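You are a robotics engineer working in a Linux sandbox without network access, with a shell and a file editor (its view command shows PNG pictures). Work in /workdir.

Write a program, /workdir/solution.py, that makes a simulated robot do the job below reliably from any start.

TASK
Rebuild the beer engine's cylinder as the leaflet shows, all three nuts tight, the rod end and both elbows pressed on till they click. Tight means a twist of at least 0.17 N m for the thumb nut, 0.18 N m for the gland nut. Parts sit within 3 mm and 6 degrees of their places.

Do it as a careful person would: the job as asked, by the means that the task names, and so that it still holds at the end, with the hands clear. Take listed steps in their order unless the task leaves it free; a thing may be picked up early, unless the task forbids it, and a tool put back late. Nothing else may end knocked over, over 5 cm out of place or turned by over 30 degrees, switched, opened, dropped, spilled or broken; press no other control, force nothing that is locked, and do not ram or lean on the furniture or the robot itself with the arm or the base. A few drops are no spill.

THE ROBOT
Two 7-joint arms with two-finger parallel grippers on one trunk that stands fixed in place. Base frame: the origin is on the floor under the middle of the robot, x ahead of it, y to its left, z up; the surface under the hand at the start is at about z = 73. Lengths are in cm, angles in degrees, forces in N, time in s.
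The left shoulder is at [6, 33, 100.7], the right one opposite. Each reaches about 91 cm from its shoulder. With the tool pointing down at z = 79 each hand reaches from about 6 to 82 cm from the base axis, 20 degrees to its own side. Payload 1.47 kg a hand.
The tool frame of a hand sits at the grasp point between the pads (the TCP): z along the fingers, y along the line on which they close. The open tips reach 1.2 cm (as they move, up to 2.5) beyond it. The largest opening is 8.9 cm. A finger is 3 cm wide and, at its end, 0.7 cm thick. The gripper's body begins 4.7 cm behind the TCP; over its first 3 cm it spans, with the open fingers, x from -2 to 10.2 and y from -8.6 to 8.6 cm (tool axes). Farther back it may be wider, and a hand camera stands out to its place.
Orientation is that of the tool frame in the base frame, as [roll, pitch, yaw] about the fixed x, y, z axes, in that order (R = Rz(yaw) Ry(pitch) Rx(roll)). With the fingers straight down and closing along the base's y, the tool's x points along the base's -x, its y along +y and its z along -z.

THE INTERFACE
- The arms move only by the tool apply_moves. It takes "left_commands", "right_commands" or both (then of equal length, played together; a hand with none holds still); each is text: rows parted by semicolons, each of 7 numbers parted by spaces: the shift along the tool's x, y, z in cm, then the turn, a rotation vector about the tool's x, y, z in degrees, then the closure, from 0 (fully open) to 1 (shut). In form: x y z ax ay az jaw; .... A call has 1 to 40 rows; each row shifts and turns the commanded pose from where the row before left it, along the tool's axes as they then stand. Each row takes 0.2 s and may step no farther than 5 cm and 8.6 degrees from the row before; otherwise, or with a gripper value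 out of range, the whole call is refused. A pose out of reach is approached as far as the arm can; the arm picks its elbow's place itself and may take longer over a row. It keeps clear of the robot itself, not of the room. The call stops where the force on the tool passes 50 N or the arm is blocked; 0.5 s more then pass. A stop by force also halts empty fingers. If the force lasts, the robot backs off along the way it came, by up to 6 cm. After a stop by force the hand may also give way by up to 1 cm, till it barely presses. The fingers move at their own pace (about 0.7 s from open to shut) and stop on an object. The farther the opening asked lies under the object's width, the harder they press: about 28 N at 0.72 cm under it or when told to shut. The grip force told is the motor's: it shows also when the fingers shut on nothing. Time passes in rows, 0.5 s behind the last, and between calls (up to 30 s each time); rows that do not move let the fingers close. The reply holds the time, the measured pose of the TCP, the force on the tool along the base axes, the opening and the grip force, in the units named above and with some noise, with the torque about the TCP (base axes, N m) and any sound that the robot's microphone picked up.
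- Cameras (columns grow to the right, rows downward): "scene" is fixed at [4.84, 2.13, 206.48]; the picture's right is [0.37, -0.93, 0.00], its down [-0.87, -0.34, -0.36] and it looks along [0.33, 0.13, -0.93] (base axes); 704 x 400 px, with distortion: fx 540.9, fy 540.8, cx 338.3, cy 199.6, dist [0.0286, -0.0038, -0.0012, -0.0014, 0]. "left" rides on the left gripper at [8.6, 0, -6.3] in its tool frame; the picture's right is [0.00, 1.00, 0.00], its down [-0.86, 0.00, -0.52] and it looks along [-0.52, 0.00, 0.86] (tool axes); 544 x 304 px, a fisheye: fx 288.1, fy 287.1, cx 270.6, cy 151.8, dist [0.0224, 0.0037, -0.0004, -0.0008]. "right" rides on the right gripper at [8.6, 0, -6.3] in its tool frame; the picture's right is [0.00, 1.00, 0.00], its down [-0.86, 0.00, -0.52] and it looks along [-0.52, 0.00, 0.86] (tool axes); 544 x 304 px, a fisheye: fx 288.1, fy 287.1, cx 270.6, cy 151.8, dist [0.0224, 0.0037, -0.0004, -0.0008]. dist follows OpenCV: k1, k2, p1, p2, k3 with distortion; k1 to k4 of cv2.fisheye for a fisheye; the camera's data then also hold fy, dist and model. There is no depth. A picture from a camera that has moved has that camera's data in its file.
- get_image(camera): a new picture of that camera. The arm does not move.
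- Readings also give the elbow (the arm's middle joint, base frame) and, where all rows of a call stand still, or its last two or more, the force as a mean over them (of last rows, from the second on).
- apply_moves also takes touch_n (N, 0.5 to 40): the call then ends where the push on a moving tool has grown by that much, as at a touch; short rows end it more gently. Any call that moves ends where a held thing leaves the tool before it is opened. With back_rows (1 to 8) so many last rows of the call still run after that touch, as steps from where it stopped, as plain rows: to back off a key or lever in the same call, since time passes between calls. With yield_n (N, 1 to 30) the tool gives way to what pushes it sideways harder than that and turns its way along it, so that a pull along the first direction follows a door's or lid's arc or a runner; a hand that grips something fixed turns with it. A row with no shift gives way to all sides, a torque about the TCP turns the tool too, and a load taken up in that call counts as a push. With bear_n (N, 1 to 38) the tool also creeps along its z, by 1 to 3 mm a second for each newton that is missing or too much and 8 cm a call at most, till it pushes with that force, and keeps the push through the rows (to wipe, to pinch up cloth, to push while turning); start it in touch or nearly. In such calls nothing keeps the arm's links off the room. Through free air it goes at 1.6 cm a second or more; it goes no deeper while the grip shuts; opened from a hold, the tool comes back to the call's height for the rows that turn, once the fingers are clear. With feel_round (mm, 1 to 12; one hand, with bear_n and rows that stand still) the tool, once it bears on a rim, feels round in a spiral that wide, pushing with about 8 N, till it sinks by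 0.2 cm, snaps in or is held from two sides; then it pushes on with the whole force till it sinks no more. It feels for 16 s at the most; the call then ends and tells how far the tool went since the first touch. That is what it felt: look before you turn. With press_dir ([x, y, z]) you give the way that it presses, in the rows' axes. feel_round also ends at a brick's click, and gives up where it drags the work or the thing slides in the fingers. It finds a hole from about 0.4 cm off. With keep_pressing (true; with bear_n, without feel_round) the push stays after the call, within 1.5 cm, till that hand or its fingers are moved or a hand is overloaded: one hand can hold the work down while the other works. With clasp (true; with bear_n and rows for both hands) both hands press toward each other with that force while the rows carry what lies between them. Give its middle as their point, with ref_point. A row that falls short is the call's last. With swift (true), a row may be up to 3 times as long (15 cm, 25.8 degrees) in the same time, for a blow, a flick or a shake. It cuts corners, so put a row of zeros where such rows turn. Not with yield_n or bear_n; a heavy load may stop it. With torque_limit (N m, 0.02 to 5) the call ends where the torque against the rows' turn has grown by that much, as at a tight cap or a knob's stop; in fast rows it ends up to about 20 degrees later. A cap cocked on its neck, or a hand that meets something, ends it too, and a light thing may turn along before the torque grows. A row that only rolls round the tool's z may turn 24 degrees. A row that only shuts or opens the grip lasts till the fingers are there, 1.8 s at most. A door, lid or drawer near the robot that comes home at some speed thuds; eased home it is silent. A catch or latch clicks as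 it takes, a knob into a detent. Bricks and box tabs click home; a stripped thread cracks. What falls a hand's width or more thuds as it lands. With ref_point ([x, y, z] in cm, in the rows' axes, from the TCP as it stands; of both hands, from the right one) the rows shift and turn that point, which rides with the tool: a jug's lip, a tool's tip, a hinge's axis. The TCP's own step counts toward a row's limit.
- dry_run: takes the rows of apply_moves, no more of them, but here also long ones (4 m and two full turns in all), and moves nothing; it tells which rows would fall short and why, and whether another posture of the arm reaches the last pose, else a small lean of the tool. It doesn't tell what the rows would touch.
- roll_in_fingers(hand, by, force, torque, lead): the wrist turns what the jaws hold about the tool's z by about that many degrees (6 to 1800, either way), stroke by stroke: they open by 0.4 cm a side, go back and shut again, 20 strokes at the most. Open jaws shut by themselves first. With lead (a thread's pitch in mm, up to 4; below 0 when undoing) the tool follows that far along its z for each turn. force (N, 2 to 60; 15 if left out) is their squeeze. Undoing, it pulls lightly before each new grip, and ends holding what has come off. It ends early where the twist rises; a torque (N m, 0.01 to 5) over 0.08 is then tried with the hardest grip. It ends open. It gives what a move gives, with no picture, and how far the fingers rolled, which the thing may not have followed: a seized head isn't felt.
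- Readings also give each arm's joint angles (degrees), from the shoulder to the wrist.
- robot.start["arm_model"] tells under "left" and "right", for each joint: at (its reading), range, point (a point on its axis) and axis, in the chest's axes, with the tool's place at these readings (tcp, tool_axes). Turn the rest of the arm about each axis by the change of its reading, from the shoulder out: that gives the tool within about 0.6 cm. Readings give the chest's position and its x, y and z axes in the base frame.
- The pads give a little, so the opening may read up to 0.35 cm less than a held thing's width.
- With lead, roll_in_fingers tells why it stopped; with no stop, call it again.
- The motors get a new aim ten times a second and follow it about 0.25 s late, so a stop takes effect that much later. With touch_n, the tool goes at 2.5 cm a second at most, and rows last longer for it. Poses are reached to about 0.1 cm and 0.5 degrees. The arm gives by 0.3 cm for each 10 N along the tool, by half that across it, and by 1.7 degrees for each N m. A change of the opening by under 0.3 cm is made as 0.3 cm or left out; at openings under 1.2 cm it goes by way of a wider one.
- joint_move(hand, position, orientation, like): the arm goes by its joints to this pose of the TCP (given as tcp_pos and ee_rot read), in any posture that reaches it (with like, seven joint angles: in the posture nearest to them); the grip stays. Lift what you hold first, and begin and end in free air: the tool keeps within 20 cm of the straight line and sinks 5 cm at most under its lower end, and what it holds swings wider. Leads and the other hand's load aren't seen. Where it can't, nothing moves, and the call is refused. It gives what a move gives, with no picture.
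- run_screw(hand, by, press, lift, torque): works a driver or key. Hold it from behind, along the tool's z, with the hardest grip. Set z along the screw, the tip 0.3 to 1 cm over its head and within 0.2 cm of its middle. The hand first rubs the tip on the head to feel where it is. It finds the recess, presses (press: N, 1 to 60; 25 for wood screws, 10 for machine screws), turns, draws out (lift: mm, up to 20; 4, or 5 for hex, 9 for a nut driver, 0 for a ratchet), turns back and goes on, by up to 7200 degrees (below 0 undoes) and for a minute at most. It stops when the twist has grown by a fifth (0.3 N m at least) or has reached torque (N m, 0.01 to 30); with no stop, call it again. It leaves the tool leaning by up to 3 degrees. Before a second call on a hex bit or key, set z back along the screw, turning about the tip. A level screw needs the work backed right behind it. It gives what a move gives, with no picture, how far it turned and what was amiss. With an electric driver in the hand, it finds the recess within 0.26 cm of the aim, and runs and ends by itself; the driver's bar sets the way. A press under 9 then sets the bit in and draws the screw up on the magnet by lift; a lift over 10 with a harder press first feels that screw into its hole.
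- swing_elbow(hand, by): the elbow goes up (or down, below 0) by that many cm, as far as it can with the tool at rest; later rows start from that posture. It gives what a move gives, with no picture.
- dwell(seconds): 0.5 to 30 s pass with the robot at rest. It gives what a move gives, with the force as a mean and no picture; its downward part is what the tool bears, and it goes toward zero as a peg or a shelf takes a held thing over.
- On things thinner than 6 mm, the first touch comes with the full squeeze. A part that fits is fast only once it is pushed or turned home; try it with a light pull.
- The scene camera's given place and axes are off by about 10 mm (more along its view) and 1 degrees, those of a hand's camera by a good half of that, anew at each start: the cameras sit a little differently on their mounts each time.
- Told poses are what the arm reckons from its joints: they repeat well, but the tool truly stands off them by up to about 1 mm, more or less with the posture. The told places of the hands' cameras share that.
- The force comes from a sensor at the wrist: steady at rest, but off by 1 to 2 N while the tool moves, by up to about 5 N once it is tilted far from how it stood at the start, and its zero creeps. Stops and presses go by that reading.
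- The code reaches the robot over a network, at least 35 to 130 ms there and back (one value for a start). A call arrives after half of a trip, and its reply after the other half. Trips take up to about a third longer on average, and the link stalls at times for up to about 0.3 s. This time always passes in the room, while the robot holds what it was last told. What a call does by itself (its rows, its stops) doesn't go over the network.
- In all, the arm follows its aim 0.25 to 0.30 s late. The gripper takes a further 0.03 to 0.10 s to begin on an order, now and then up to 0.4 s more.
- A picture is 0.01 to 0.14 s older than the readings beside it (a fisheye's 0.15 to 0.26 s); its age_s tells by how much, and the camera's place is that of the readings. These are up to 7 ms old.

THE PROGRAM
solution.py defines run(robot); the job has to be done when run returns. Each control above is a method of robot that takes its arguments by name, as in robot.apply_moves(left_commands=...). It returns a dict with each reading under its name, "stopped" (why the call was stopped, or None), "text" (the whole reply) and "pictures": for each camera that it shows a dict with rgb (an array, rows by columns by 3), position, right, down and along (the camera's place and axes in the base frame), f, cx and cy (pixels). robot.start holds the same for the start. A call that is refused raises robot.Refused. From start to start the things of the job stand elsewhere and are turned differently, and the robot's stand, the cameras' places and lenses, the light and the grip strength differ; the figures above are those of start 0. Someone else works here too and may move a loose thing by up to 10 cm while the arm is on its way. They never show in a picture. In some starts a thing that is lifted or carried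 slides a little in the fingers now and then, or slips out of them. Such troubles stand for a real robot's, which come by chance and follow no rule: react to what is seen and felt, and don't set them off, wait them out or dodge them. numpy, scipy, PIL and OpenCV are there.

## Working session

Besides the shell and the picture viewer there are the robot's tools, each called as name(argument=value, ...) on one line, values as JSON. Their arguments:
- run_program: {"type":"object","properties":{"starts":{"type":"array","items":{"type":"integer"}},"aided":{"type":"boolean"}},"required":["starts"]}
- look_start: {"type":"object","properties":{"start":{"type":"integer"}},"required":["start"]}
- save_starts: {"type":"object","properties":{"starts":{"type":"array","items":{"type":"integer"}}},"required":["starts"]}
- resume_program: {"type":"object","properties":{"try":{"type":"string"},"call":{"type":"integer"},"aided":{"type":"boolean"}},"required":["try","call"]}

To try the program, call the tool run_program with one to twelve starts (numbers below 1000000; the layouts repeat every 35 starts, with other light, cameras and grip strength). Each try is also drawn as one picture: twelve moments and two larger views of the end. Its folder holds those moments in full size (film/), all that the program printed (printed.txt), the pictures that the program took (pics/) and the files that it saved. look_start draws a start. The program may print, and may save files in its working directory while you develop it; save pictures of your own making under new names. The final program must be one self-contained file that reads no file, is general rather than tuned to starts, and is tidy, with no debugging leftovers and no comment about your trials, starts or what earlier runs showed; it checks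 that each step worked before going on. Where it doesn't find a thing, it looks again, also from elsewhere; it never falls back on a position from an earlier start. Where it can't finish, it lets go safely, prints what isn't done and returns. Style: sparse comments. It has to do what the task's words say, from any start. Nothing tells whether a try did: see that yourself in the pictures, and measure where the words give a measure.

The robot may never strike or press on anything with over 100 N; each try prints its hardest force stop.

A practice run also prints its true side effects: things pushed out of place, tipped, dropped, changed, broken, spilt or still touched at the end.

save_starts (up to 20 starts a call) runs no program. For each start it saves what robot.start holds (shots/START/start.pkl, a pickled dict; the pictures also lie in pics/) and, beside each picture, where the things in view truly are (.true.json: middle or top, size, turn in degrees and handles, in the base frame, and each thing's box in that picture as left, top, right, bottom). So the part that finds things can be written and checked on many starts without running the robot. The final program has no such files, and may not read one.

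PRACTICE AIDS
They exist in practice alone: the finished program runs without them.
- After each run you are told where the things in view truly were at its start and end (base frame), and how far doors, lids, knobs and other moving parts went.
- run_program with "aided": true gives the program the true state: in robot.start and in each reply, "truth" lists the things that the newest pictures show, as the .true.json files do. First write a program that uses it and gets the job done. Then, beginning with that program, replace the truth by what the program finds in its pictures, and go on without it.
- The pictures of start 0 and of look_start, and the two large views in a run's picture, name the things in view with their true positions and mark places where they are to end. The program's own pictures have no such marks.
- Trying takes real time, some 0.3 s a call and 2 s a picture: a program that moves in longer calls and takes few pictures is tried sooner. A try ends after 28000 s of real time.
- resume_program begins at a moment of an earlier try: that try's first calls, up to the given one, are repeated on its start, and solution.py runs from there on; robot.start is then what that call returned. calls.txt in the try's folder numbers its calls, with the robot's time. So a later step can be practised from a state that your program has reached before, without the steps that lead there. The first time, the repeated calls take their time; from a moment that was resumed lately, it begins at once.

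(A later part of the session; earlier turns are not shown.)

View /tmp/mm.png

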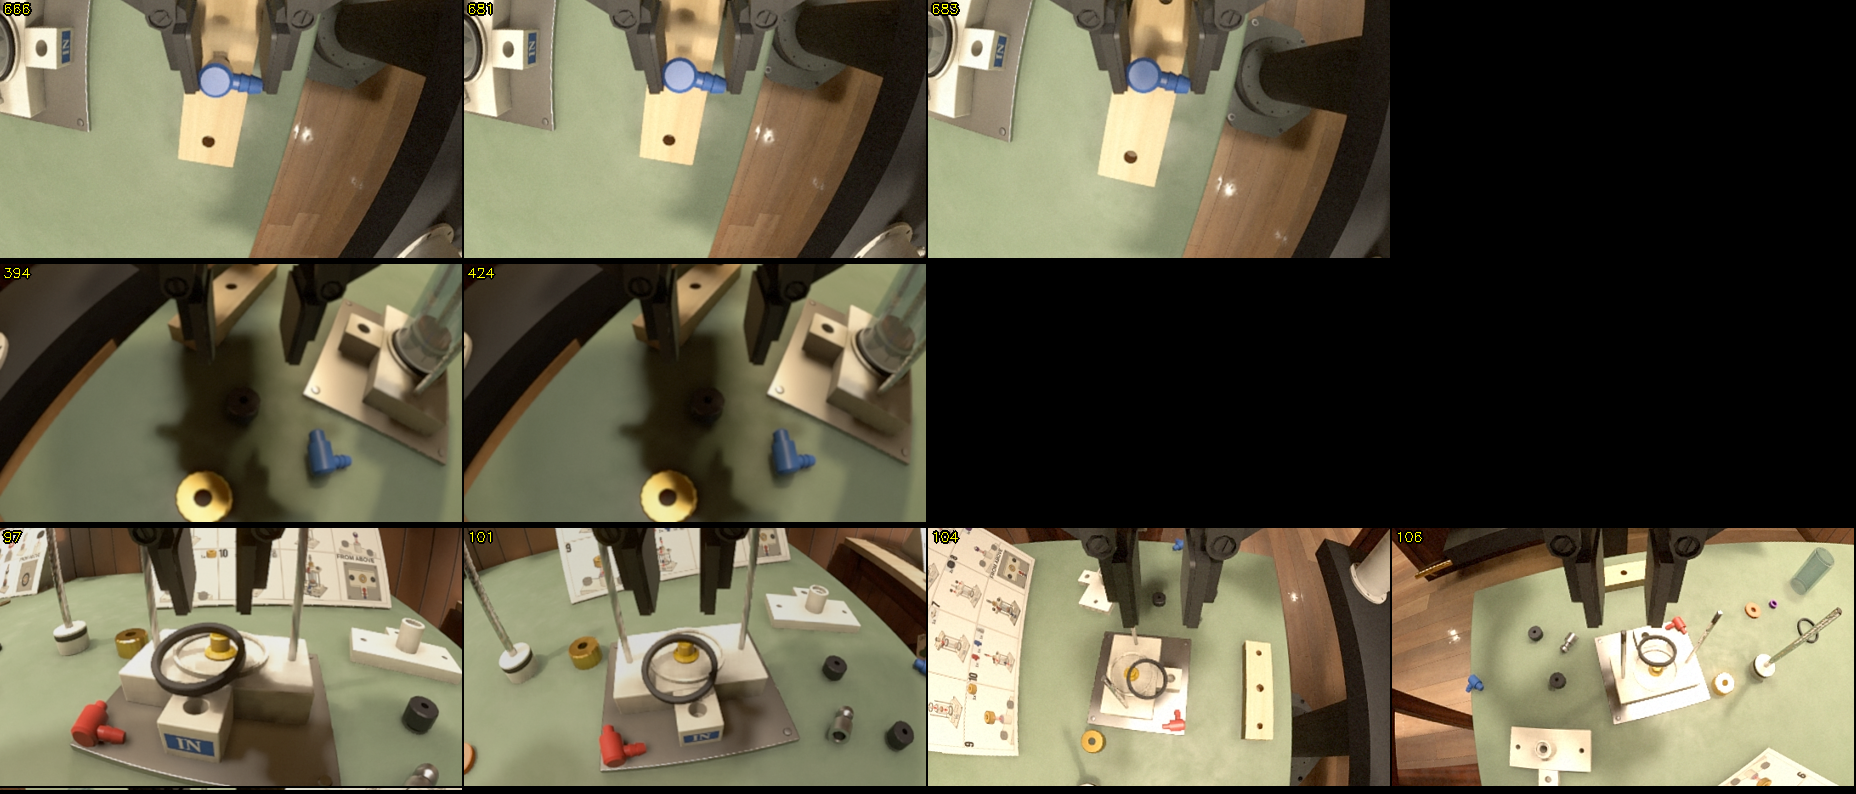

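```bash
cd /workdir && cat src/c_models.py | sed -n '1,100p'
```

```text
# ---------------------------------------------------------------- the things of the job
# The bottom end's frame lies on the bench under the cylinder's axis, with the IN tab toward -x.

BENCH = 73.0
SEAT, FLOOR, TIE_TOP, TIE_APART = 3.05, 3.2, 17.65, 5.0
INLET_X, OUTLET_X = -5.82, -4.6
BARREL_TALL, TOP_THICK, BOSS_TOP, PISTON_TALL = 11.75, 1.3, 4.3, 21.0
STEM, BLOCK_TOP, BLOCK_X = 1.07, 2.2, -19.97


def tube(tall, outer, inner):
    return [Lathe([(0, outer), (tall, outer)], [(0, inner), (tall, inner)])]


def elbow(stem):
    return [Lathe([(0, stem - 0.1), (0.15, stem), (STEM, stem), (STEM + 0.01, 0.89), (3.12, 0.89), (3.29, 0.72)],
                  rims=[(0, stem - 0.1), (STEM + 0.01, 0.89), (3.29, 0.72)]),
            Lathe([(0.8, 0.47), (1.95, 0.47), (2.38, 0.36)], at=shift(z=2.5) @ spin(y=-90), rims=[(2.38, 0.36)])]


BOTTOM_END = [Box((-8.65, -7.9, 0), (6.3, 7.9, 0.55)), Box((-3.75, -6.27, 0.55), (3.75, 6.27, SEAT)),
              Box((-7.4, -1.6, 0.55), (-3.75, 1.6, SEAT)), Mouth(INLET_X, 0, SEAT, 0.66), Mouth(0, 0, SEAT, 0.52),
              *[Lathe([(SEAT, 0.28), (TIE_TOP, 0.28)], at=shift(y=y)) for y in (-TIE_APART, TIE_APART)]]
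BLOCK = [Box((-2.25, -8, 0), (2.25, 8, BLOCK_TOP)), Mouth(0, 0, BLOCK_TOP, 0.65),
         Mouth(0, 6, BLOCK_TOP, 0.5), Mouth(0, -6, BLOCK_TOP, 0.5)]
TOWER = [Lathe([(3.2, 2.9), (15.1, 2.9)]), Box((-3.1, -6.3, 15.1), (3.1, 6.3, 18.3)), Box((-7, -1.5, 15.1), (-3.1, 1.5, 18.7)),
         Lathe([(18.3, 1.7), (20.4, 1.7), (20.41, 0.5), (24.2, 0.5)])]
LEAFLET = [Box((0, -21.15, 0), (0.05, 21.15, 30))]
LEAFLET_LEAN = 28.4

# The wall behind the bench, and generous balls round its lamps and round the side table.
WALL = 39.0
FURNITURE = np.array([(x, y, 48.5, 10.0) for x in (23, 32) for y in (-37, 47, 65)] + [(x, -69, 12, 16) for x in (-8, 6, 20, 34)])
LONG = ("piston", "barrel")
SHAPES = {
    "barrel seal": tube(0.62, 2.94, 2.48),
    "inlet valve": [Lathe([(0, 0.42), (1.35, 0.42), (1.36, 0.95), (1.55, 1.15), (1.65, 1.12), (1.66, 0.71),
                           (2.75, 0.71), (2.86, 0.6)], rims=[(0, 0.42), (1.55, 1.15), (2.8, 0.68)])],
    "barrel": [Lathe([(0, 2.42), (0.6, 2.42), (0.61, 2.69), (11.08, 2.69), (11.09, 2.42), (BARREL_TALL, 2.42)],
                     [(0, 2.2), (BARREL_TALL, 2.2)])],
    "piston": [Lathe([(0, 2.02), (2.65, 2.02), (2.66, 0.5), (20.82, 0.5), (PISTON_TALL, 0.33)])],
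    "piston flap": [Lathe([(0, 1.3), (0.1, 1.67), (0.7, 1.67)], [(0, 0.58), (0.7, 0.58)],
                          rims=[(0.1, 1.67), (0.7, 1.67), (0.1, 0.58), (0.7, 0.58)])],
    "top end": [Box((-3.1, -6.3, 0), (3.1, 6.3, TOP_THICK)), Box((-6, -1.5, 0), (-3.1, 1.5, TOP_THICK)),
                Mouth(OUTLET_X, 0, TOP_THICK, 0.5), Mouth(0, TIE_APART, TOP_THICK, 0.35),
                Mouth(0, -TIE_APART, TOP_THICK, 0.35), Mouth(0, 0, BOSS_TOP, 0.97),
                Lathe([(TOP_THICK, 1.28), (BOSS_TOP, 1.28)])],
    "thumb nut": [Lathe([(0, 0.87), (0.4, 0.87), (0.41, 1.23), (1.63, 1.23), (1.78, 1.12)], [(0, 0.32), (1.78, 0.32)],
                        rims=[(0, 0.87), (0.41, 1.23), (1.72, 1.17), (1.78, 0.32)])],
    "rod seal": tube(1.0, 0.88, 0.58),
    "gland nut": [Lathe([(0, 1.68), (1.85, 1.68), (1.98, 1.6)], [(0, 1.3), (1.5, 1.3), (1.51, 0.57), (1.98, 0.57)],
                        rims=[(0, 1.68), (1.92, 1.64), (1.98, 0.57)])],
    "rod end": [Lathe([(0, 0.94), (1.5, 0.94), (1.9, 0.46), (2.25, 0.46), (2.6, 0.79), (3.1, 0.79), (3.6, 0.4)],
                      [(0, 0.58), (1.2, 0.55), (1.21, -1)], rims=[(0, 0.94), (1.5, 0.94), (0, 0.6), (3.1, 0.79), (3.6, 0.4)])],
    "inlet elbow": elbow(0.6),
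    "outlet elbow": elbow(0.44),
}


def skin(solids, gap=0.6):
    """Balls (x, y, z, radius) that stand for the solids in checks of clearance."""
    balls = []
    for s in solids:
        if isinstance(s, Box):
            ticks = [np.linspace(a, b, max(2, round((b - a) / gap / 1.3) + 1)) for a, b in zip(s.low, s.high)]
            P = np.stack(np.meshgrid(*ticks), -1).reshape(-1, 3)
            P = P[((P == s.low) | (P == s.high)).any(1)]
            balls.append(np.c_[P, np.zeros(len(P))])
        elif isinstance(s, Lathe):
            z0, z1 = s.outline[[0, -1], 0]
            heights = np.r_[np.linspace(z0, z1, int((z1 - z0) / gap) + 2), s.outline[1:-1, 0]]
            for z in np.unique(heights.round(2)):
                r = np.interp(z, *s.outline.T)
                if r < 0.52 and z0 + r < z < z1 - r:
                    P = np.array([[0, 0, z, r]])
                else:
                    a = np.linspace(0, 2 * np.pi, max(6, int(6.3 * r / gap)), endpoint=False)
                    P = np.stack([r * np.cos(a), r * np.sin(a), z + 0 * a, 0 * a], 1)
                balls.append(np.c_[carry(s.at, P[:, :3]), P[:, 3]])
    return np.vstack(balls)


class Thing:
    def __init__(self, name, solids=None, pose=None, gap=0.6):
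        self.name, self.pose = name, pose
        self.solids = SHAPES[name] if solids is None else solids
        self.skin = skin(self.solids, gap)
        self.middle = (self.skin[:, :3].min(0) + self.skin[:, :3].max(0)) / 2
        spots = np.random.default_rng(0).uniform(self.skin[:, :3].min(0), self.skin[:, :3].max(0), (6000, 3))
        self.core = spots[depth_in(self.solids, spots) < -0.1][:80]
        self.round = name not in ("top end", "inlet elbow", "outlet elbow")
        self.loose, self.lost, self.seat, self.tries = solids is None, False, None, []
        self.faint = 0.17 if name == "barrel" else 0.3

    def balls(self, pose=None):
        return np.c_[carry(self.pose if pose is None else pose, self.skin[:, :3]), self.skin[:, 3]]

    def sight(self, shot, relative, screens=()):
```

```bash
cd /workdir && wc -l src/* && cat src/j_handle.py
```

```text
   224 src/a_geom.py
   191 src/b_shot.py
   177 src/c_models.py
    83 src/d_arm.py
   356 src/e_hand.py
   415 src/f_find.py
   192 src/g_cell.py
   152 src/h_grips.py
   210 src/i_plan.py
   547 src/j_handle.py
    85 src/k_nuts.py
   249 src/l_job.py
     9 src/z_run.py
  2890 total


# ---------------------------------------------------------------- taking and seating parts

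ROD_TIP = [Lathe([(17.5, 0.5), (20.82, 0.5), (PISTON_TALL, 0.33)], rims=[(20.82, 0.5), (PISTON_TALL, 0.33)])]
BARREL_MOUTH = [Lathe([(11.08, 2.69), (11.1, 2.69), (11.11, 2.41), (BARREL_TALL, 2.41)], [(11.1, 2.2), (BARREL_TALL, 2.2)],
                      rims=[(11.1, 2.69), (11.11, 2.41), (BARREL_TALL, 2.41), (BARREL_TALL, 2.2)])]
PISTON_HEAD = [Lathe([(0, 2.02), (2.65, 2.02), (2.66, 0.5), (4.5, 0.5)], rims=[(0, 2.02), (2.65, 2.02), (2.66, 0.5)])]
HARDEST = 40.0


class Handler(Planner):
    def screens(self, part, near=None):
        return screens_at(part.centre if near is None else near[:3, 3], [t for t in self.things if t is not part])

    def refit(self, part, shots):
        """Corrects a loose part's pose from near; False if it is not there."""
        how = dict(reaches=(9, 7, 5, 4, 3, 2, 2, 1.5), screens=self.screens(part))
        if self.standing(part):
            fits = [judged_fit(shots, part, T, (0.1, 0.03, 1, 8), **how) for T in spout_ways(shots, part, part.pose)]
            fit = max(fits, key=lambda f: f.merit)
        else:
            fit = resting_fit(shots, part, part.pose, **how)
        if fit.count < 15 or fit.merit < part.faint:
            return False
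        part.pose = fit.pose
        return True

    def standing(self, part):
        return part.name.endswith("elbow") and part.pose[2, 2] > 0.9

    def close_on(self, hand, part, grip, take):
        """Goes from the hovering pose to take and closes; False if the part is not between the fingers."""
        hand.go(take @ shift(z=-CLOSE))
        near = take @ shift(z=-0.6)
        reply = hand.follow(glide(hand.aim, near, step=0.4) + glide(near, take, step=0.15), still=1, touch_n=4)
        if not reply["stopped"] or hand.off(take)[0] < 0.25 + 0.15 * grip.grounded:
            if grip.grounded:
                hand.slide(-0.5 * UP, 0.07, touch_n=3)
                hand.slide(0.1 * UP, still=1)
            hand.jaws(grip.width - SQUEEZES.get(part.name, 0.9))
            least = max(grip.width - 0.35 - 0.25 * (part.name in SQUEEZES), 0.2)
            if least < hand.opening < grip.width + 0.3 and hand.reading("grasp_force") > 1:
                hand.way = grip
                hand.held, hand.grip, hand.clasp = part, inv(hand.pose) @ take @ inv(grip.pose), hand.opening
                hand.grip[1, 3] = inv(grip.pose)[1, 3]
                part.pose = None
                return True
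            hand.jaws(grip.gap)
        hand.go(take @ shift(z=-HOVER))
        return False

    def grasp(self, part, move):
        """Looks at the part from near, closes on it and lifts it a little; False if that came to nothing."""
        hand, grip = move.hand, move.grip
        hand.other.park()
        hand.jaws(grip.gap)
        hand.travel(move.take @ shift(z=-HOVER))
        take, shots = move.take, []
        for distance in (HOVER, CLOSE):
            if shots:
                hand.go(take @ shift(z=-distance), still=2)
            shots.append(hand.shoot())
            there = self.refit(part, shots[-1:]) and (len(shots) == 1 or self.refit(part, shots))
            take = min((T @ grip.pose for T in part.variants(part.pose, 1)), key=lambda T: abs(T - move.take)[:3, :3].sum())
            if not there or norm(take[:3, 3] - move.take[:3, 3]) > 0.9 or between(take[:3, 1], move.take[:3, 1]) > 10:
                hand.go(move.take @ shift(z=-HOVER))
                if not there:
                    self.seek([part])
                return False
        part.tries.append(take)
        if not self.close_on(hand, part, grip, take):
            return False
        hand.slide(3 * UP, still=2)
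        hand.check_hold()
        if apart(hand.pose @ hand.grip, self.base.pose) < 8 and not self.draw_off(hand):
            raise Trouble(f"the {part.name} does not come free")
        if part.name in LONG:
            self.look_at_hold(hand, hand.shoot())
            hand.slide(max(BENCH + 3 - part.balls(hand.pose @ hand.grip)[:, 2].min(), 0) * UP)
        part.tries.clear()
        return True

    def pick_up(self, part, choose):
        """Takes a part by the move that choose gives, and returns that move; a cramped part gets room first."""
        for _ in range(9):
            move = len(part.tries) < 4 and choose()
            if move and self.grasp(part, move):
                return move
            if not move and not (len(part.tries) < 4 and self.make_room(part, choose)):
                self.drag_clear(part)
        raise Trouble(f"the {part.name} could not be taken")

    def put_aside(self, part):
        move = self.pick_up(part, lambda: self.move_aside(part))
        self.bring(move)
        self.let_go(move)

    def make_room(self, part, choose):
        """Puts aside the neighbour that keeps the hands from a part; False if there is none."""
        near = [p for p in self.parts if p.loose and p is not part and p.pose is not None
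                and apart(p.pose, part.pose) < 6 + p.skin[:, 2].max()]
        for other in sorted(near, key=lambda p: apart(p.pose, part.pose))[:3]:
            pose, other.pose = other.pose, None
            move = choose()
            other.pose = pose
            if move and self.move_aside(other):
                self.put_aside(other)
                return True
        return False

    @staticmethod
    def barrel_in_hand(shot, grip, pads):
        """How the barrel sits in the fingers, told by its near mouth, where the glass shows best."""
        view, along = inv(shot.place()) @ shot.tool, grip[:3, 2]

        def held(x):
            return frame(pads + (x[2], x[3], 0), turn((0, x[1], 0))) @ frame(-pads - x[0] * along) @ grip

        sight = Sight(shot, BARREL_MOUTH, lambda x: view @ held(x), clear=True, masked=False)
        sight.image = np.maximum(3 * (shot.smooth - cv2.GaussianBlur(shot.smooth, (0, 0), 8)) + 100, 0)
        fits = [Fit([sight], (slid, angle, 0, 0), (0.1, 2 * bool(angle), 0.07, 0.04), (3, 2, 1.5, 1.5))
                for slid in np.arange(0, 2.9, 0.15) for angle in range(-20, 21, 4)]
        fit = max((f for f in fits if not 0 < abs(f.x[1]) < 4.5),
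                  key=lambda f: f.share - 0.3 * abs(f.x[2]) - 0.04 * (f.x[0] > 0.2) - 0.08 * bool(f.x[1]))
        moved = fit.share > 0.5 and (fit.x[0] > 0.2 or fit.x[1])
        return held(fit.x * (1, 1, 1, 0)) if moved else grip

    def look_at_hold(self, hand, shot):
        """Corrects how the part sits in the fingers: it can slide and turn in the plane of the pads."""
        part, pads = hand.held, (tip_reach(hand.opening) - 0.7) * UP
        if part.name == "barrel" and carry(inv(hand.grip), pads)[2] > 8.5:
            hand.grip = self.barrel_in_hand(shot, hand.grip, pads)
            return

        down, view = unit(shot.tool[2, :3] * (-1, 0, -1)), inv(shot.place()) @ shot.tool
        ways = np.array([down, (0, 1, 0), np.cross(down, (0, 1, 0))])
        long, limp = part.name in LONG, part.name == "barrel seal"

        def held(x):
            return frame(pads + x[:3] @ ways, turn((x[5], x[3], 0))) @ frame(-pads) @ hand.grip @ spin(z=x[4])

        sight = part.sight(shot, lambda x: view @ held(x), self.screens(part, shot.tool))
        if part.name == "piston":
            sight.solids = PISTON_HEAD

        def fitted(far, angle, play, reaches):
            slide, across, tilt, roll = play
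            fit = Fit([sight], (far, 0, 0, angle, 0, 0), (slide, 0.02, across, tilt, 4 * (not part.round), roll), reaches)
            fit.merit = fit.share * math.sqrt(0.1 + colour_match([shot], part, shot.tool @ held(fit.x)))
            fit.shows = fit.count > 20 and np.percentile(abs(sight.misses(fit.x) - sight.misses(0 * fit.x)), 85) > 4
            return fit

        kept = fitted(0, 0, (0.03, 0.03, 0.1 if long else 0.5, 0), (4, 3, 2, 2, 1.5))
        play = (0.3, 0.3, 5.4, 0) if limp else (1.5, 0.03, 0.1, 0.3) if long else (0.3, 0.04, 1.5, 0)
        slid = fitted(0, 0, play, (10, 8, 6, 4, 3, 2, 2, 1.5))
        best = slid if slid.share > kept.share + 0.12 and (limp or slid.shows) else kept
        if max(kept.share, slid.share) < 0.5:
            starts = product(np.arange(0, 3.1, 0.6), range(-24, 25, 3 if long else 12))
            fits = [fitted(far, angle, (0.3, 0.3, 5.4, 0.9), (8, 6, 4, 3, 2, 2, 1.5)) for far, angle in starts
                    if finger_depth(part.balls(held(np.r_[far, 0, 0, angle, 0, 0]))[:, :3], hand.opening - 1).min() < 0.05]
            near = [kept, slid] + [f for f in fits if not f.shows]
            least = max(1.25 * max(f.merit for f in near) + 0.08, best.merit + 0.02)
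            best = max([f for f in fits if f.count > 0.6 * best.count and f.merit > least], key=lambda f: f.merit, default=best)
        hand.grip = held(best.x)

    def look_at_seat(self, hand, shot, host):
        """The bottom end's frame as this hand now finds it, shifted to suit the thing that takes the part."""
        held = [(hand.held.solids, shot.tool @ hand.grip)] if hand.held and hand.held.name != "barrel" else []
        base, reaches = hand.base, (4, 3, 2, 2, 1.5)
        fit = level_fit([shot], BOTTOM_END, base, (0.1, 0.1, 0.04, 0.2), reaches, screens=held + self.screens(self.base))
        if fit.count > 60 and fit.share > 0.35:
            base = fit.pose
        hosts = [p for p in self.parts if p.name == "top end" and not p.loose and p is not host]
        for host in hosts * bool(shot.tool[2, 3] > BENCH + 16 and apart(shot.tool, base) < 14) + [host] * bool(host):
            solids = ROD_TIP if host.name == "piston" else host.solids
            fit = level_fit([shot], solids, base @ inv(self.base.pose) @ host.pose, (0.1, 0.1, 0.02, 0.3 * (not host.round)),
                            reaches, screens=held + self.screens(host))
            if fit.count > 20 and fit.share > 0.35:
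                base = fit.pose @ inv(host.pose) @ self.base.pose
        return base

    def lower(self, hand, goal, seat):
        """Lowers the part, slowly where it can catch, until it touches; gives the height left."""
        z, poses = hand.aim[2, 3] - goal[2, 3], []
        aside, top = (hand.aim - goal)[:3, 3] * (1, 1, 0), min(z, max(seat.catches, default=z) - 1.5)
        while z > seat.release - 0.12:
            z -= 0.1 if any(-0.15 < z - edge < 0.65 for edge in (*seat.catches, seat.release)) else 0.4
            poses.append(frame(z * UP + aside * ramp(z, top - 3, top)) @ goal)
        hand.follow(poses, still=2, touch_n=3)
        hand.check_hold()
        return hand.pose[2, 3] - goal[2, 3]

    def sidestep(self, hand, goal):
        """Bears lightly on the rim that a wide part has met and steps away from it; False if it bears all round."""
        for _ in range(6):
            if hand.push[2] < 4:
                hand.slide(-0.07 * UP, still=3)
        lever = 100 * np.cross(UP, hand.moment((hand.pose @ hand.grip)[:3, 3])) / max(hand.push[2], 1)
        if hand.push[2] < 4:
            return True
        if norm(lever) < 0.8:
            return False
        goal[:3, 3] -= 0.13 * unit(lever)
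        hand.go(above(goal, hand.aim[2, 3] - goal[2, 3] + 0.6), 0.3)
        hand.tare()
        return True

    def feel(self, hand, force=9):
        """Feels round for the hole on whose rim the part stands."""
        down = hand.pose[:3, :3].T @ -UP
        hand.play([hand.row()] * 2, bear_n=force, feel_round=3, press_dir=[round(float(v), 4) for v in down])
        hand.check_hold()

    def press(self, hand, home, limit=HARDEST, click=False):
        """Pushes straight down, giving way sideways, until the tool bears at the height home or it has clicked."""
        clicks, firm = self.clicks, 14
        for _ in range(50):
            push, left = hand.push, hand.pose[2, 3] - home
            if self.clicks > clicks or push[2] > limit or left < -0.5 or left < 0.1 and push[2] > firm and not click:
                break
            step = min(np.clip(left, 0.3, 0.5), 0.025 * (limit + 4 - push[2]), 6 / max(push[2], 1))
            if hand.slide((0.008 * push[0], 0.008 * push[1], -step), still=2, bound=True)["stopped"]:
                break
            if hand.pose[2, 3] - home < left - 0.12:
                firm = max(firm, hand.push[2] + 10)
        left = hand.pose[2, 3] - home
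        hand.relax()
        return self.clicks > clicks or left < (0.05 if click else 0.2)

    def bring(self, move):
        """Carries the held part over its seat, aims it and lowers it past all catches; gives the tool's seated pose."""
        hand, seat = move.hand, move.seat
        for attempt in range(3):
            over = above(hand.base @ move.end @ inv(hand.grip), seat.rise + 1)
            if attempt:
                hand.slide((over[2, 3] - hand.aim[2, 3]) * UP, still=2)
            else:
                hand.travel(over)
            hand.check_hold()
            shot = hand.shoot()
            self.look_at_hold(hand, shot)
            end = self.look_at_seat(hand, shot, seat.host) @ move.end
            over = above(end @ inv(hand.grip), seat.rise + 1)
            if np.greater(hand.off(over), (1.2, 5)).any():
                hand.travel(over)
                self.look_at_hold(hand, hand.shoot())
            goal = end @ inv(hand.grip)
            aside = np.zeros(3) if seat.aside is None else hand.base[:3, :3] @ seat.aside
            hand.settle(frame(aside + seat.rise * UP) @ goal)
            hand.tare()
            if self.enter(hand, goal, seat):
                return goal
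        raise Trouble(f"the {hand.held.name} does not go in")

    def enter(self, hand, goal, seat):
        """Lowers the part past all catches and feels for the way where it meets one; False if it stays out or tips."""
        wide, searched = hand.held.name in LONG, False
        for _ in range(7 if wide else len(seat.catches) + 1):
            height = self.lower(hand, goal, seat)
            if height < seat.inside or hand.held.name == "piston flap":
                break
            searched = True
            if wide and self.sidestep(hand, goal):
                continue
            if seat.force and height < min(seat.catches) + 0.2:
                self.press(hand, goal[2, 3] + seat.inside - 0.3, seat.force)
            if hand.pose[2, 3] - goal[2, 3] > max(height - 0.2, seat.inside):
                self.feel(hand, seat.force or 9)
                hand.relax()
            if seat.aside is None or height < max(seat.catches) - 1.5:
                goal[:2, 3] = hand.pose[:2, 3]
            if hand.pose[2, 3] - goal[2, 3] > max(height - 0.15, seat.inside):
                return False
        if hand.pose[2, 3] - goal[2, 3] > seat.inside:
            return False
        if hand.pose[2, 3] - goal[2, 3] < -0.6:
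            raise Trouble(f"the {hand.held.name} has given way in the fingers")
        axis = hand.grip[:3, 2]
        if searched and hand.held.name != "barrel":
            self.look_at_hold(hand, hand.shoot())
        return between(hand.grip[:3, 2], axis) < (3 if wide else 10)

    def let_go(self, move):
        """Opens the fingers and backs off; the part is taken to be on its seat."""
        hand = move.hand
        hand.held.pose, hand.held = self.base.pose @ move.end, None
        hand.jaws(move.grip.slack)
        hand.back_off()

    def height_in(self, part, seat):
        """How far above its seat a part stands that is on its way in; infinite for any other."""
        D = inv(self.base.pose @ seat.poses[0]) @ part.pose
        level = between(D[:3, 2], UP) < (7 if part.name == "barrel seal" else 14)
        inside = level and norm(D[:2, 3]) < 0.5 and -1 < D[2, 3] < max(seat.catches, default=1)
        return D[2, 3] if inside else math.inf

    def deliver(self, part, seat):
        """Brings the part into its seat, by way of other places if need be; the hand still holds it."""
        part.seat, height = seat, self.height_in(part, seat)
        if height < math.inf:
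            move, take = self.retake(part, seat)
            goal = above(take, -height)
            if height > 0.3 and not self.enter(move.hand, goal, seat):
                raise Trouble(f"the {part.name} does not go in")
            return move, goal
        for _ in range(7):
            move = self.pick_up(part, lambda: self.next_move(part, seat))
            goal = self.bring(move)
            if move.seat is seat:
                return move, goal
            self.let_go(move)
        raise Trouble(f"the {part.name} gets no nearer to its seat")

    def look_near(self, hand, part, elsewhere=False):
        """A picture of a fitted part, from another pose if asked or if the present one shows too little of it."""
        hand.other.park()
        P = part.balls()[::1 + len(part.skin) // 60, :3]
        P = P[P[:, 2] > part.centre[2]]
        screens, eye = self.screens(part), carry(hand.pose, CAMERA)

        def shown(T):
            ray = carry(inv(T), part.centre) - CAMERA
            fair = norm(ray) < 32 and between(ray, (-0.52, 0, 0.86)) < 35 and norm(carry(T, CAMERA) - eye) >= 8 * elsewhere
            return fair * (1 - screened(screens, P, carry(T, CAMERA)).mean())

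        enough = 0.85 if part.name.endswith("elbow") else 0.5
        if shown(hand.pose) < enough:
            yaws = lean_and_yaw(hand.pose)[1] + np.arange(-160, 181, 20)
            views = hand.viewpoints(part.centre, (17, 21, 27), yaws, (-30, -15, 0, 15, 30))
            views.sort(key=lambda v: v[0][0] / 8 + sum(hand.off(v[1])) / 100 - v[2] - 6 * min(shown(v[1]), enough + 0.1))
            for _, pose, _ in views[:3]:
                if shown(pose) > shown(hand.pose) and hand.plan(pose) is not None:
                    hand.travel(pose)
                    break
        return hand.shoot()

    def look_at_rod(self):
        """Two pictures of the piston rod's tip and of the barrel under it, and the hand that took them."""
        tip = carry(self.base.pose, (0, 0, FLOOR + PISTON_TALL))
        hand = min(self.workers, key=lambda h: norm(h.pose[:3, 3] - tip))
        hand.other.park()
        shots, yaw = [], lean_and_yaw(hand.pose)[1]
        for _ in range(2):
            views = hand.viewpoints(tip, (13, 16), yaw + np.arange(-160, 181, 20), (-15, 0, 15))
            views.sort(key=lambda v: v[0][0] / 8 + abs(abs(v[0][1] - yaw) - 80 * len(shots)) / 60 - v[2])
            pose = next((pose for _, pose, _ in views[:5] if hand.plan(pose) is not None), None)
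            if pose is not None:
                hand.travel(pose)
                shots, yaw = shots + [hand.shoot()], lean_and_yaw(pose)[1]
        if not shots:
            raise Trouble("no view of the piston rod")
        return hand, shots

    def rod_tip(self, piston):
        """Looks how the piston leans in the barrel; gives how far its rod's tip stands off the axis."""
        hand, shots = self.look_at_rod()

        def leaning(x):
            return shift(z=FLOOR) @ frame(R=swing(UP, (x[0], x[1], PISTON_TALL)))

        sights = [Sight(s, ROD_TIP, lambda x, view=inv(s.place()) @ self.look_at_seat(hand, s, None): view @ leaning(x))
                  for s in shots]
        fits = [Fit(sights, x, (0.3, 0.3)) for x in product((0.01, -0.4, 0.4, -0.8, 0.8), repeat=2)]
        fit = max(fits, key=lambda f: f.share - 0.05 * norm(f.x))
        if fit.share < 0.35:
            raise Trouble("the piston rod is not to be seen")
        piston.pose = self.base.pose @ leaning(fit.x)
        return np.r_[fit.x, 0]

    def barrel_offset(self, barrel):
        """Looks how far the barrel stands off the axis."""
        hand, shots = self.look_at_rod()
        views = [inv(s.place()) @ self.look_at_seat(hand, s, None) for s in shots]
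        nominal = inv(self.base.pose) @ barrel.pose
        sights = [barrel.sight(s, lambda x, view=view: view @ shift(*x) @ nominal) for s, view in zip(shots, views)]
        fits = [Fit(sights, x, (0.15, 0.15), (3, 2, 2, 1.5), (0, 0)) for x in product((0, -0.15, 0.15), repeat=2)]
        fit = max(fits, key=lambda f: f.share - 0.1 * norm(f.x))
        return np.clip(fit.x, -0.2, 0.2) * (fit.share > 0.35)

    def misfit(self, hand, part, shots, heights=(0,), play=0.05):
        """How a part near its seat differs from its pose; None if the shots do not show it."""
        pose = self.look_at_seat(hand, shots[-1], None) @ inv(self.base.pose) @ part.pose
        starts = [above(pose, z) for z in heights]
        if self.standing(part):
            starts = [T for start in starts for T in spout_ways(shots, part, start)]
        if part.name == "barrel seal" and len(starts) > 1:
            starts += [pose @ spin(z=way) @ shift(0.025 * tilt, 0, 0.4) @ spin(y=tilt) @ frame(-part.middle)
                       for way in range(0, 360, 30) for tilt in (10, 20, 30, 42)]
        fits = [judged_fit(shots, part, T, (play, 0.4, 3, 8), reaches=(8, 6, 4, 3, 2, 2, 1.5), screens=self.screens(part))
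                for T in starts]
        fit = max(fits, key=lambda f: f.merit * min(f.count, 40) - 0.3 * abs(f.pose[2, 3] - pose[2, 3]))
        return inv(pose) @ fit.pose if fit.merit > part.faint * (1 if len(shots) > 1 else 1.3) and fit.count > 15 else None

    def locate(self, hand, part):
        """Looks from two sides for a part all along the way into its seat; gives how it differs from its pose."""
        shots = [self.look_near(hand, part, True) for _ in range(2)]
        off = self.misfit(hand, part, shots, np.arange(0, part.seat.rise + 0.5, 0.6), 0.3)
        part.lost = off is None
        if part.lost:
            raise Trouble(f"the {part.name} is not on its seat")
        return off

    def check(self, hand, part, play=0.25):
        """Looks whether the part sits as its pose says; gives how it differs from that."""
        def good(off):
            return off is not None and abs(off[2, 3]) < play and norm(off[:2, 3]) < 0.3 and between(off[:3, 2], UP) < 5 + 8 * play

        off = self.misfit(hand, part, [self.look_near(hand, part)])
        if not good(off):
            off = self.locate(hand, part)
        if not good(off):
            part.pose = part.pose @ off
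            raise Trouble(f"the {part.name} does not sit right")
        return off

    def touch(self, part, opening, top, onward=(0, 0, 0)):
        """Sets the finger tips on the point top of a part, with room to open and go onward; gives the hand and its pose."""
        choices = []
        for hand, pitch in product(self.workers, (0, 15, -15, 30, -34, 40, 50, 66)):
            point = carry(inv(self.base.pose), top)
            tools = [hand.base @ Grip(opening, point, yaw, pitch, (-1.4 * np.sign(pitch), 0)).pose for yaw in range(0, 360, 15)]
            scores = np.minimum(self.approaches(hand, part, tools, opening),
                                self.approaches(hand, part, frame(onward) @ tools, 1.3 * opening))
            own = part.balls(hand.base @ inv(self.base.pose) @ part.pose)
            scores -= [3 * ((finger_depth(carry(inv(T), own[:, :3]), opening) - own[:, 3]).min() < -0.15) for T in tools]
            choices.append((scores.max() - abs(pitch) / 45, hand, tools[scores.argmax()]))
        score, hand, tool = max(choices, key=lambda c: c[0])
        if score < BARRED / 2:
            raise Trouble(f"no way to press the {part.name}")
        hand.other.park()
        hand.jaws(opening)
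        hand.travel(above(tool, 1.8) @ shift(z=-HOVER))
        tool = self.look_at_seat(hand, hand.shoot(), None) @ inv(hand.base) @ tool
        hand.go(above(tool, 1.8), 1)
        hand.tare()
        hand.go(tool, 0.15, still=2, touch_n=3)
        return hand, tool

    def tamp(self, part, opening, top, click=False):
        """Presses a part home with the finger tips; top is the height of its upper face."""
        hand, tool = self.touch(part, opening, carry(part.pose, top * UP))
        home = self.press(hand, tool[2, 3], click=click)
        if opening:
            hand.slide(0.1 * UP)
            hand.jaws(max(1.3 * opening, hand.opening + 0.8))
        hand.go(above(tool, 1.8))
        hand.go(above(tool, 1.8) @ shift(z=-HOVER), still=2)
        return hand, home

    def drag_clear(self, part):
        """Draws a low part away from what is close by, with the finger tips bearing on it, and looks for it anew."""
        own, others = part.balls(), self.balls([part])
        others = others[(others[:, 2] > own[:, 2].min() + 0.25) & (cdist(others[:, :3], [part.centre])[:, 0] < 10)]
        part.tries, part.lost = [], True

        def room(by):
            return min(cdist(own[:, :2] + by[:2], others[:, :2]).min(initial=2.5), self.from_edge(own[:, :3] + by).min() - 0.5)

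        def gain(way):
            return sum(room(t * way) / t for t in (0.5, 1, 2, 3))

        ways = [turn((0, 0, a))[:, 0] for a in range(0, 360, 10)]
        ways = [w for w in ways if room(2.5 * w) > min(room(0 * w) + 0.5, 2)]
        if np.ptp(own[:, 2]) > (3.4 if part.tilt > 45 else 2.7) or not ways:
            raise Trouble(f"no grip for the {part.name}")
        # A lying part only rolls when it is drawn across its axis, unless it is held down by its spout.
        hand = None
        if part.name.endswith("elbow") and part.tilt > 45 and part.pose[2, 0] > 0:
            way = max(ways, key=gain)
            with suppress(Trouble):
                hand, tool = self.touch(part, 0, carry(part.pose @ part.solids[1].at, 1.7 * UP) + 0.6 * UP, 2.5 * way)
        if hand is None:
            way = max(ways, key=lambda w: gain(w) + 1.5 * (w @ part.pose[:3, 2]) ** 4)
            crest = own[own[:, 2] > own[:, 2].max() - 0.15, :3]
            hand, tool = self.touch(part, 0, crest.mean(0) if part.tilt > 45 else crest[(crest @ way).argmax()], 2.5 * way)
        down = (tool[:3, :3].T @ -UP).round(4).tolist()
        hand.follow([hand.aim] * 4 + glide(hand.aim, frame(2.5 * way) @ hand.aim, step=0.2), 1, bear_n=4, press_dir=down)
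        hand.slide(2 * UP)
        hand.back_off()
        self.seek([part])

    def retake(self, part, seat):
        """Takes hold of a part that sits on its seat; gives the move and the tool's pose."""
        move = self.choose(part, seat)
        if move is None:
            part.lost = True
            raise Trouble(f"no grip for the {part.name}")
        pose = inv(self.base.pose) @ part.pose
        hand, place = move.hand, (above(move.end, pose[2, 3] - move.end[2, 3]) if part.round else pose) @ move.grip.pose
        hand.other.park()
        hand.jaws(move.grip.gap)
        hand.travel(hand.base @ place @ shift(z=-HOVER))
        take = self.look_at_seat(hand, hand.shoot(), None) @ place
        hand.tare()
        if not self.close_on(hand, part, move.grip, take):
            part.lost = True
            raise Trouble(f"the {part.name} is not on its seat")
        return move, take

    def set_down(self, hand):
        """Puts what the hand holds on a free place."""
        part, best = hand.held, None
        poses = [spot @ T for spot in self.free_spots(part) for T in rests(part, 30)]
        seats = [Seat(poses)] if poses else []
        for seat in seats + ([self.holes(part)] if part.name.endswith("elbow") else []):
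            score, end = self.seats(hand, part, hand.way, seat)
            if score > (BARRED / 2 if best is None else best.score):
                best = Move(score, hand, hand.way, None, seat, end)
        if best is None:
            raise Trouble(f"no place to put the {part.name} down")
        self.bring(best)
        self.let_go(best)

    def draw_off(self, hand):
        """Lifts what the hand holds straight up until it is clear of the cylinder; False if it does not come along."""
        hand.play([hand.row()] * 3)
        pose = hand.pose @ hand.grip
        balls = np.vstack([t.balls() for t in self.things if t.pose is not None and not t.loose and t is not self.leaflet])
        under = balls[cdist(balls[:, :2], pose[None, :2, 3])[:, 0] < np.hypot(*hand.held.skin[:, :2].T).max()]
        rise = max([BENCH + 1, *under[:, 2]]) + 1.5 - hand.held.balls(pose)[:, 2].min()
        if hand.holds() and rise > 0 and hand.slide(rise * UP, still=2, touch_n=25)["stopped"]:
            hand.relax()
            return False
        return hand.holds()

    def empty(self, hand):
        """Sets down what the hand holds, or notes that it has gone."""
        if hand.held and self.draw_off(hand):
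            self.set_down(hand)
        if hand.held:
            part, hand.held = hand.held, None
            part.pose, part.lost = frame((*(hand.pose @ hand.grip)[:2, 3], BENCH)), True
            hand.jaws(max(hand.way.gap, hand.opening))
            hand.slide(hand.pose[:3, 2] * -3, 1, still=2, touch_n=10)

    def recover(self):
        """Empties the hands after a mishap, and looks for what is lost."""
        for hand in self.hands:
            self.empty(hand)
        for part in (p for p in self.parts if p.lost and p.seat and p.pose is not None):
            seated = self.base.pose @ part.seat.poses[0]
            if apart(part.pose, seated) < 6:
                part.pose = seated
                with suppress(Trouble):
                    part.pose = seated @ self.locate(min(self.workers, key=lambda h: apart(h.pose, seated)), part)
        self.seek([p for p in self.parts if p.lost])
```

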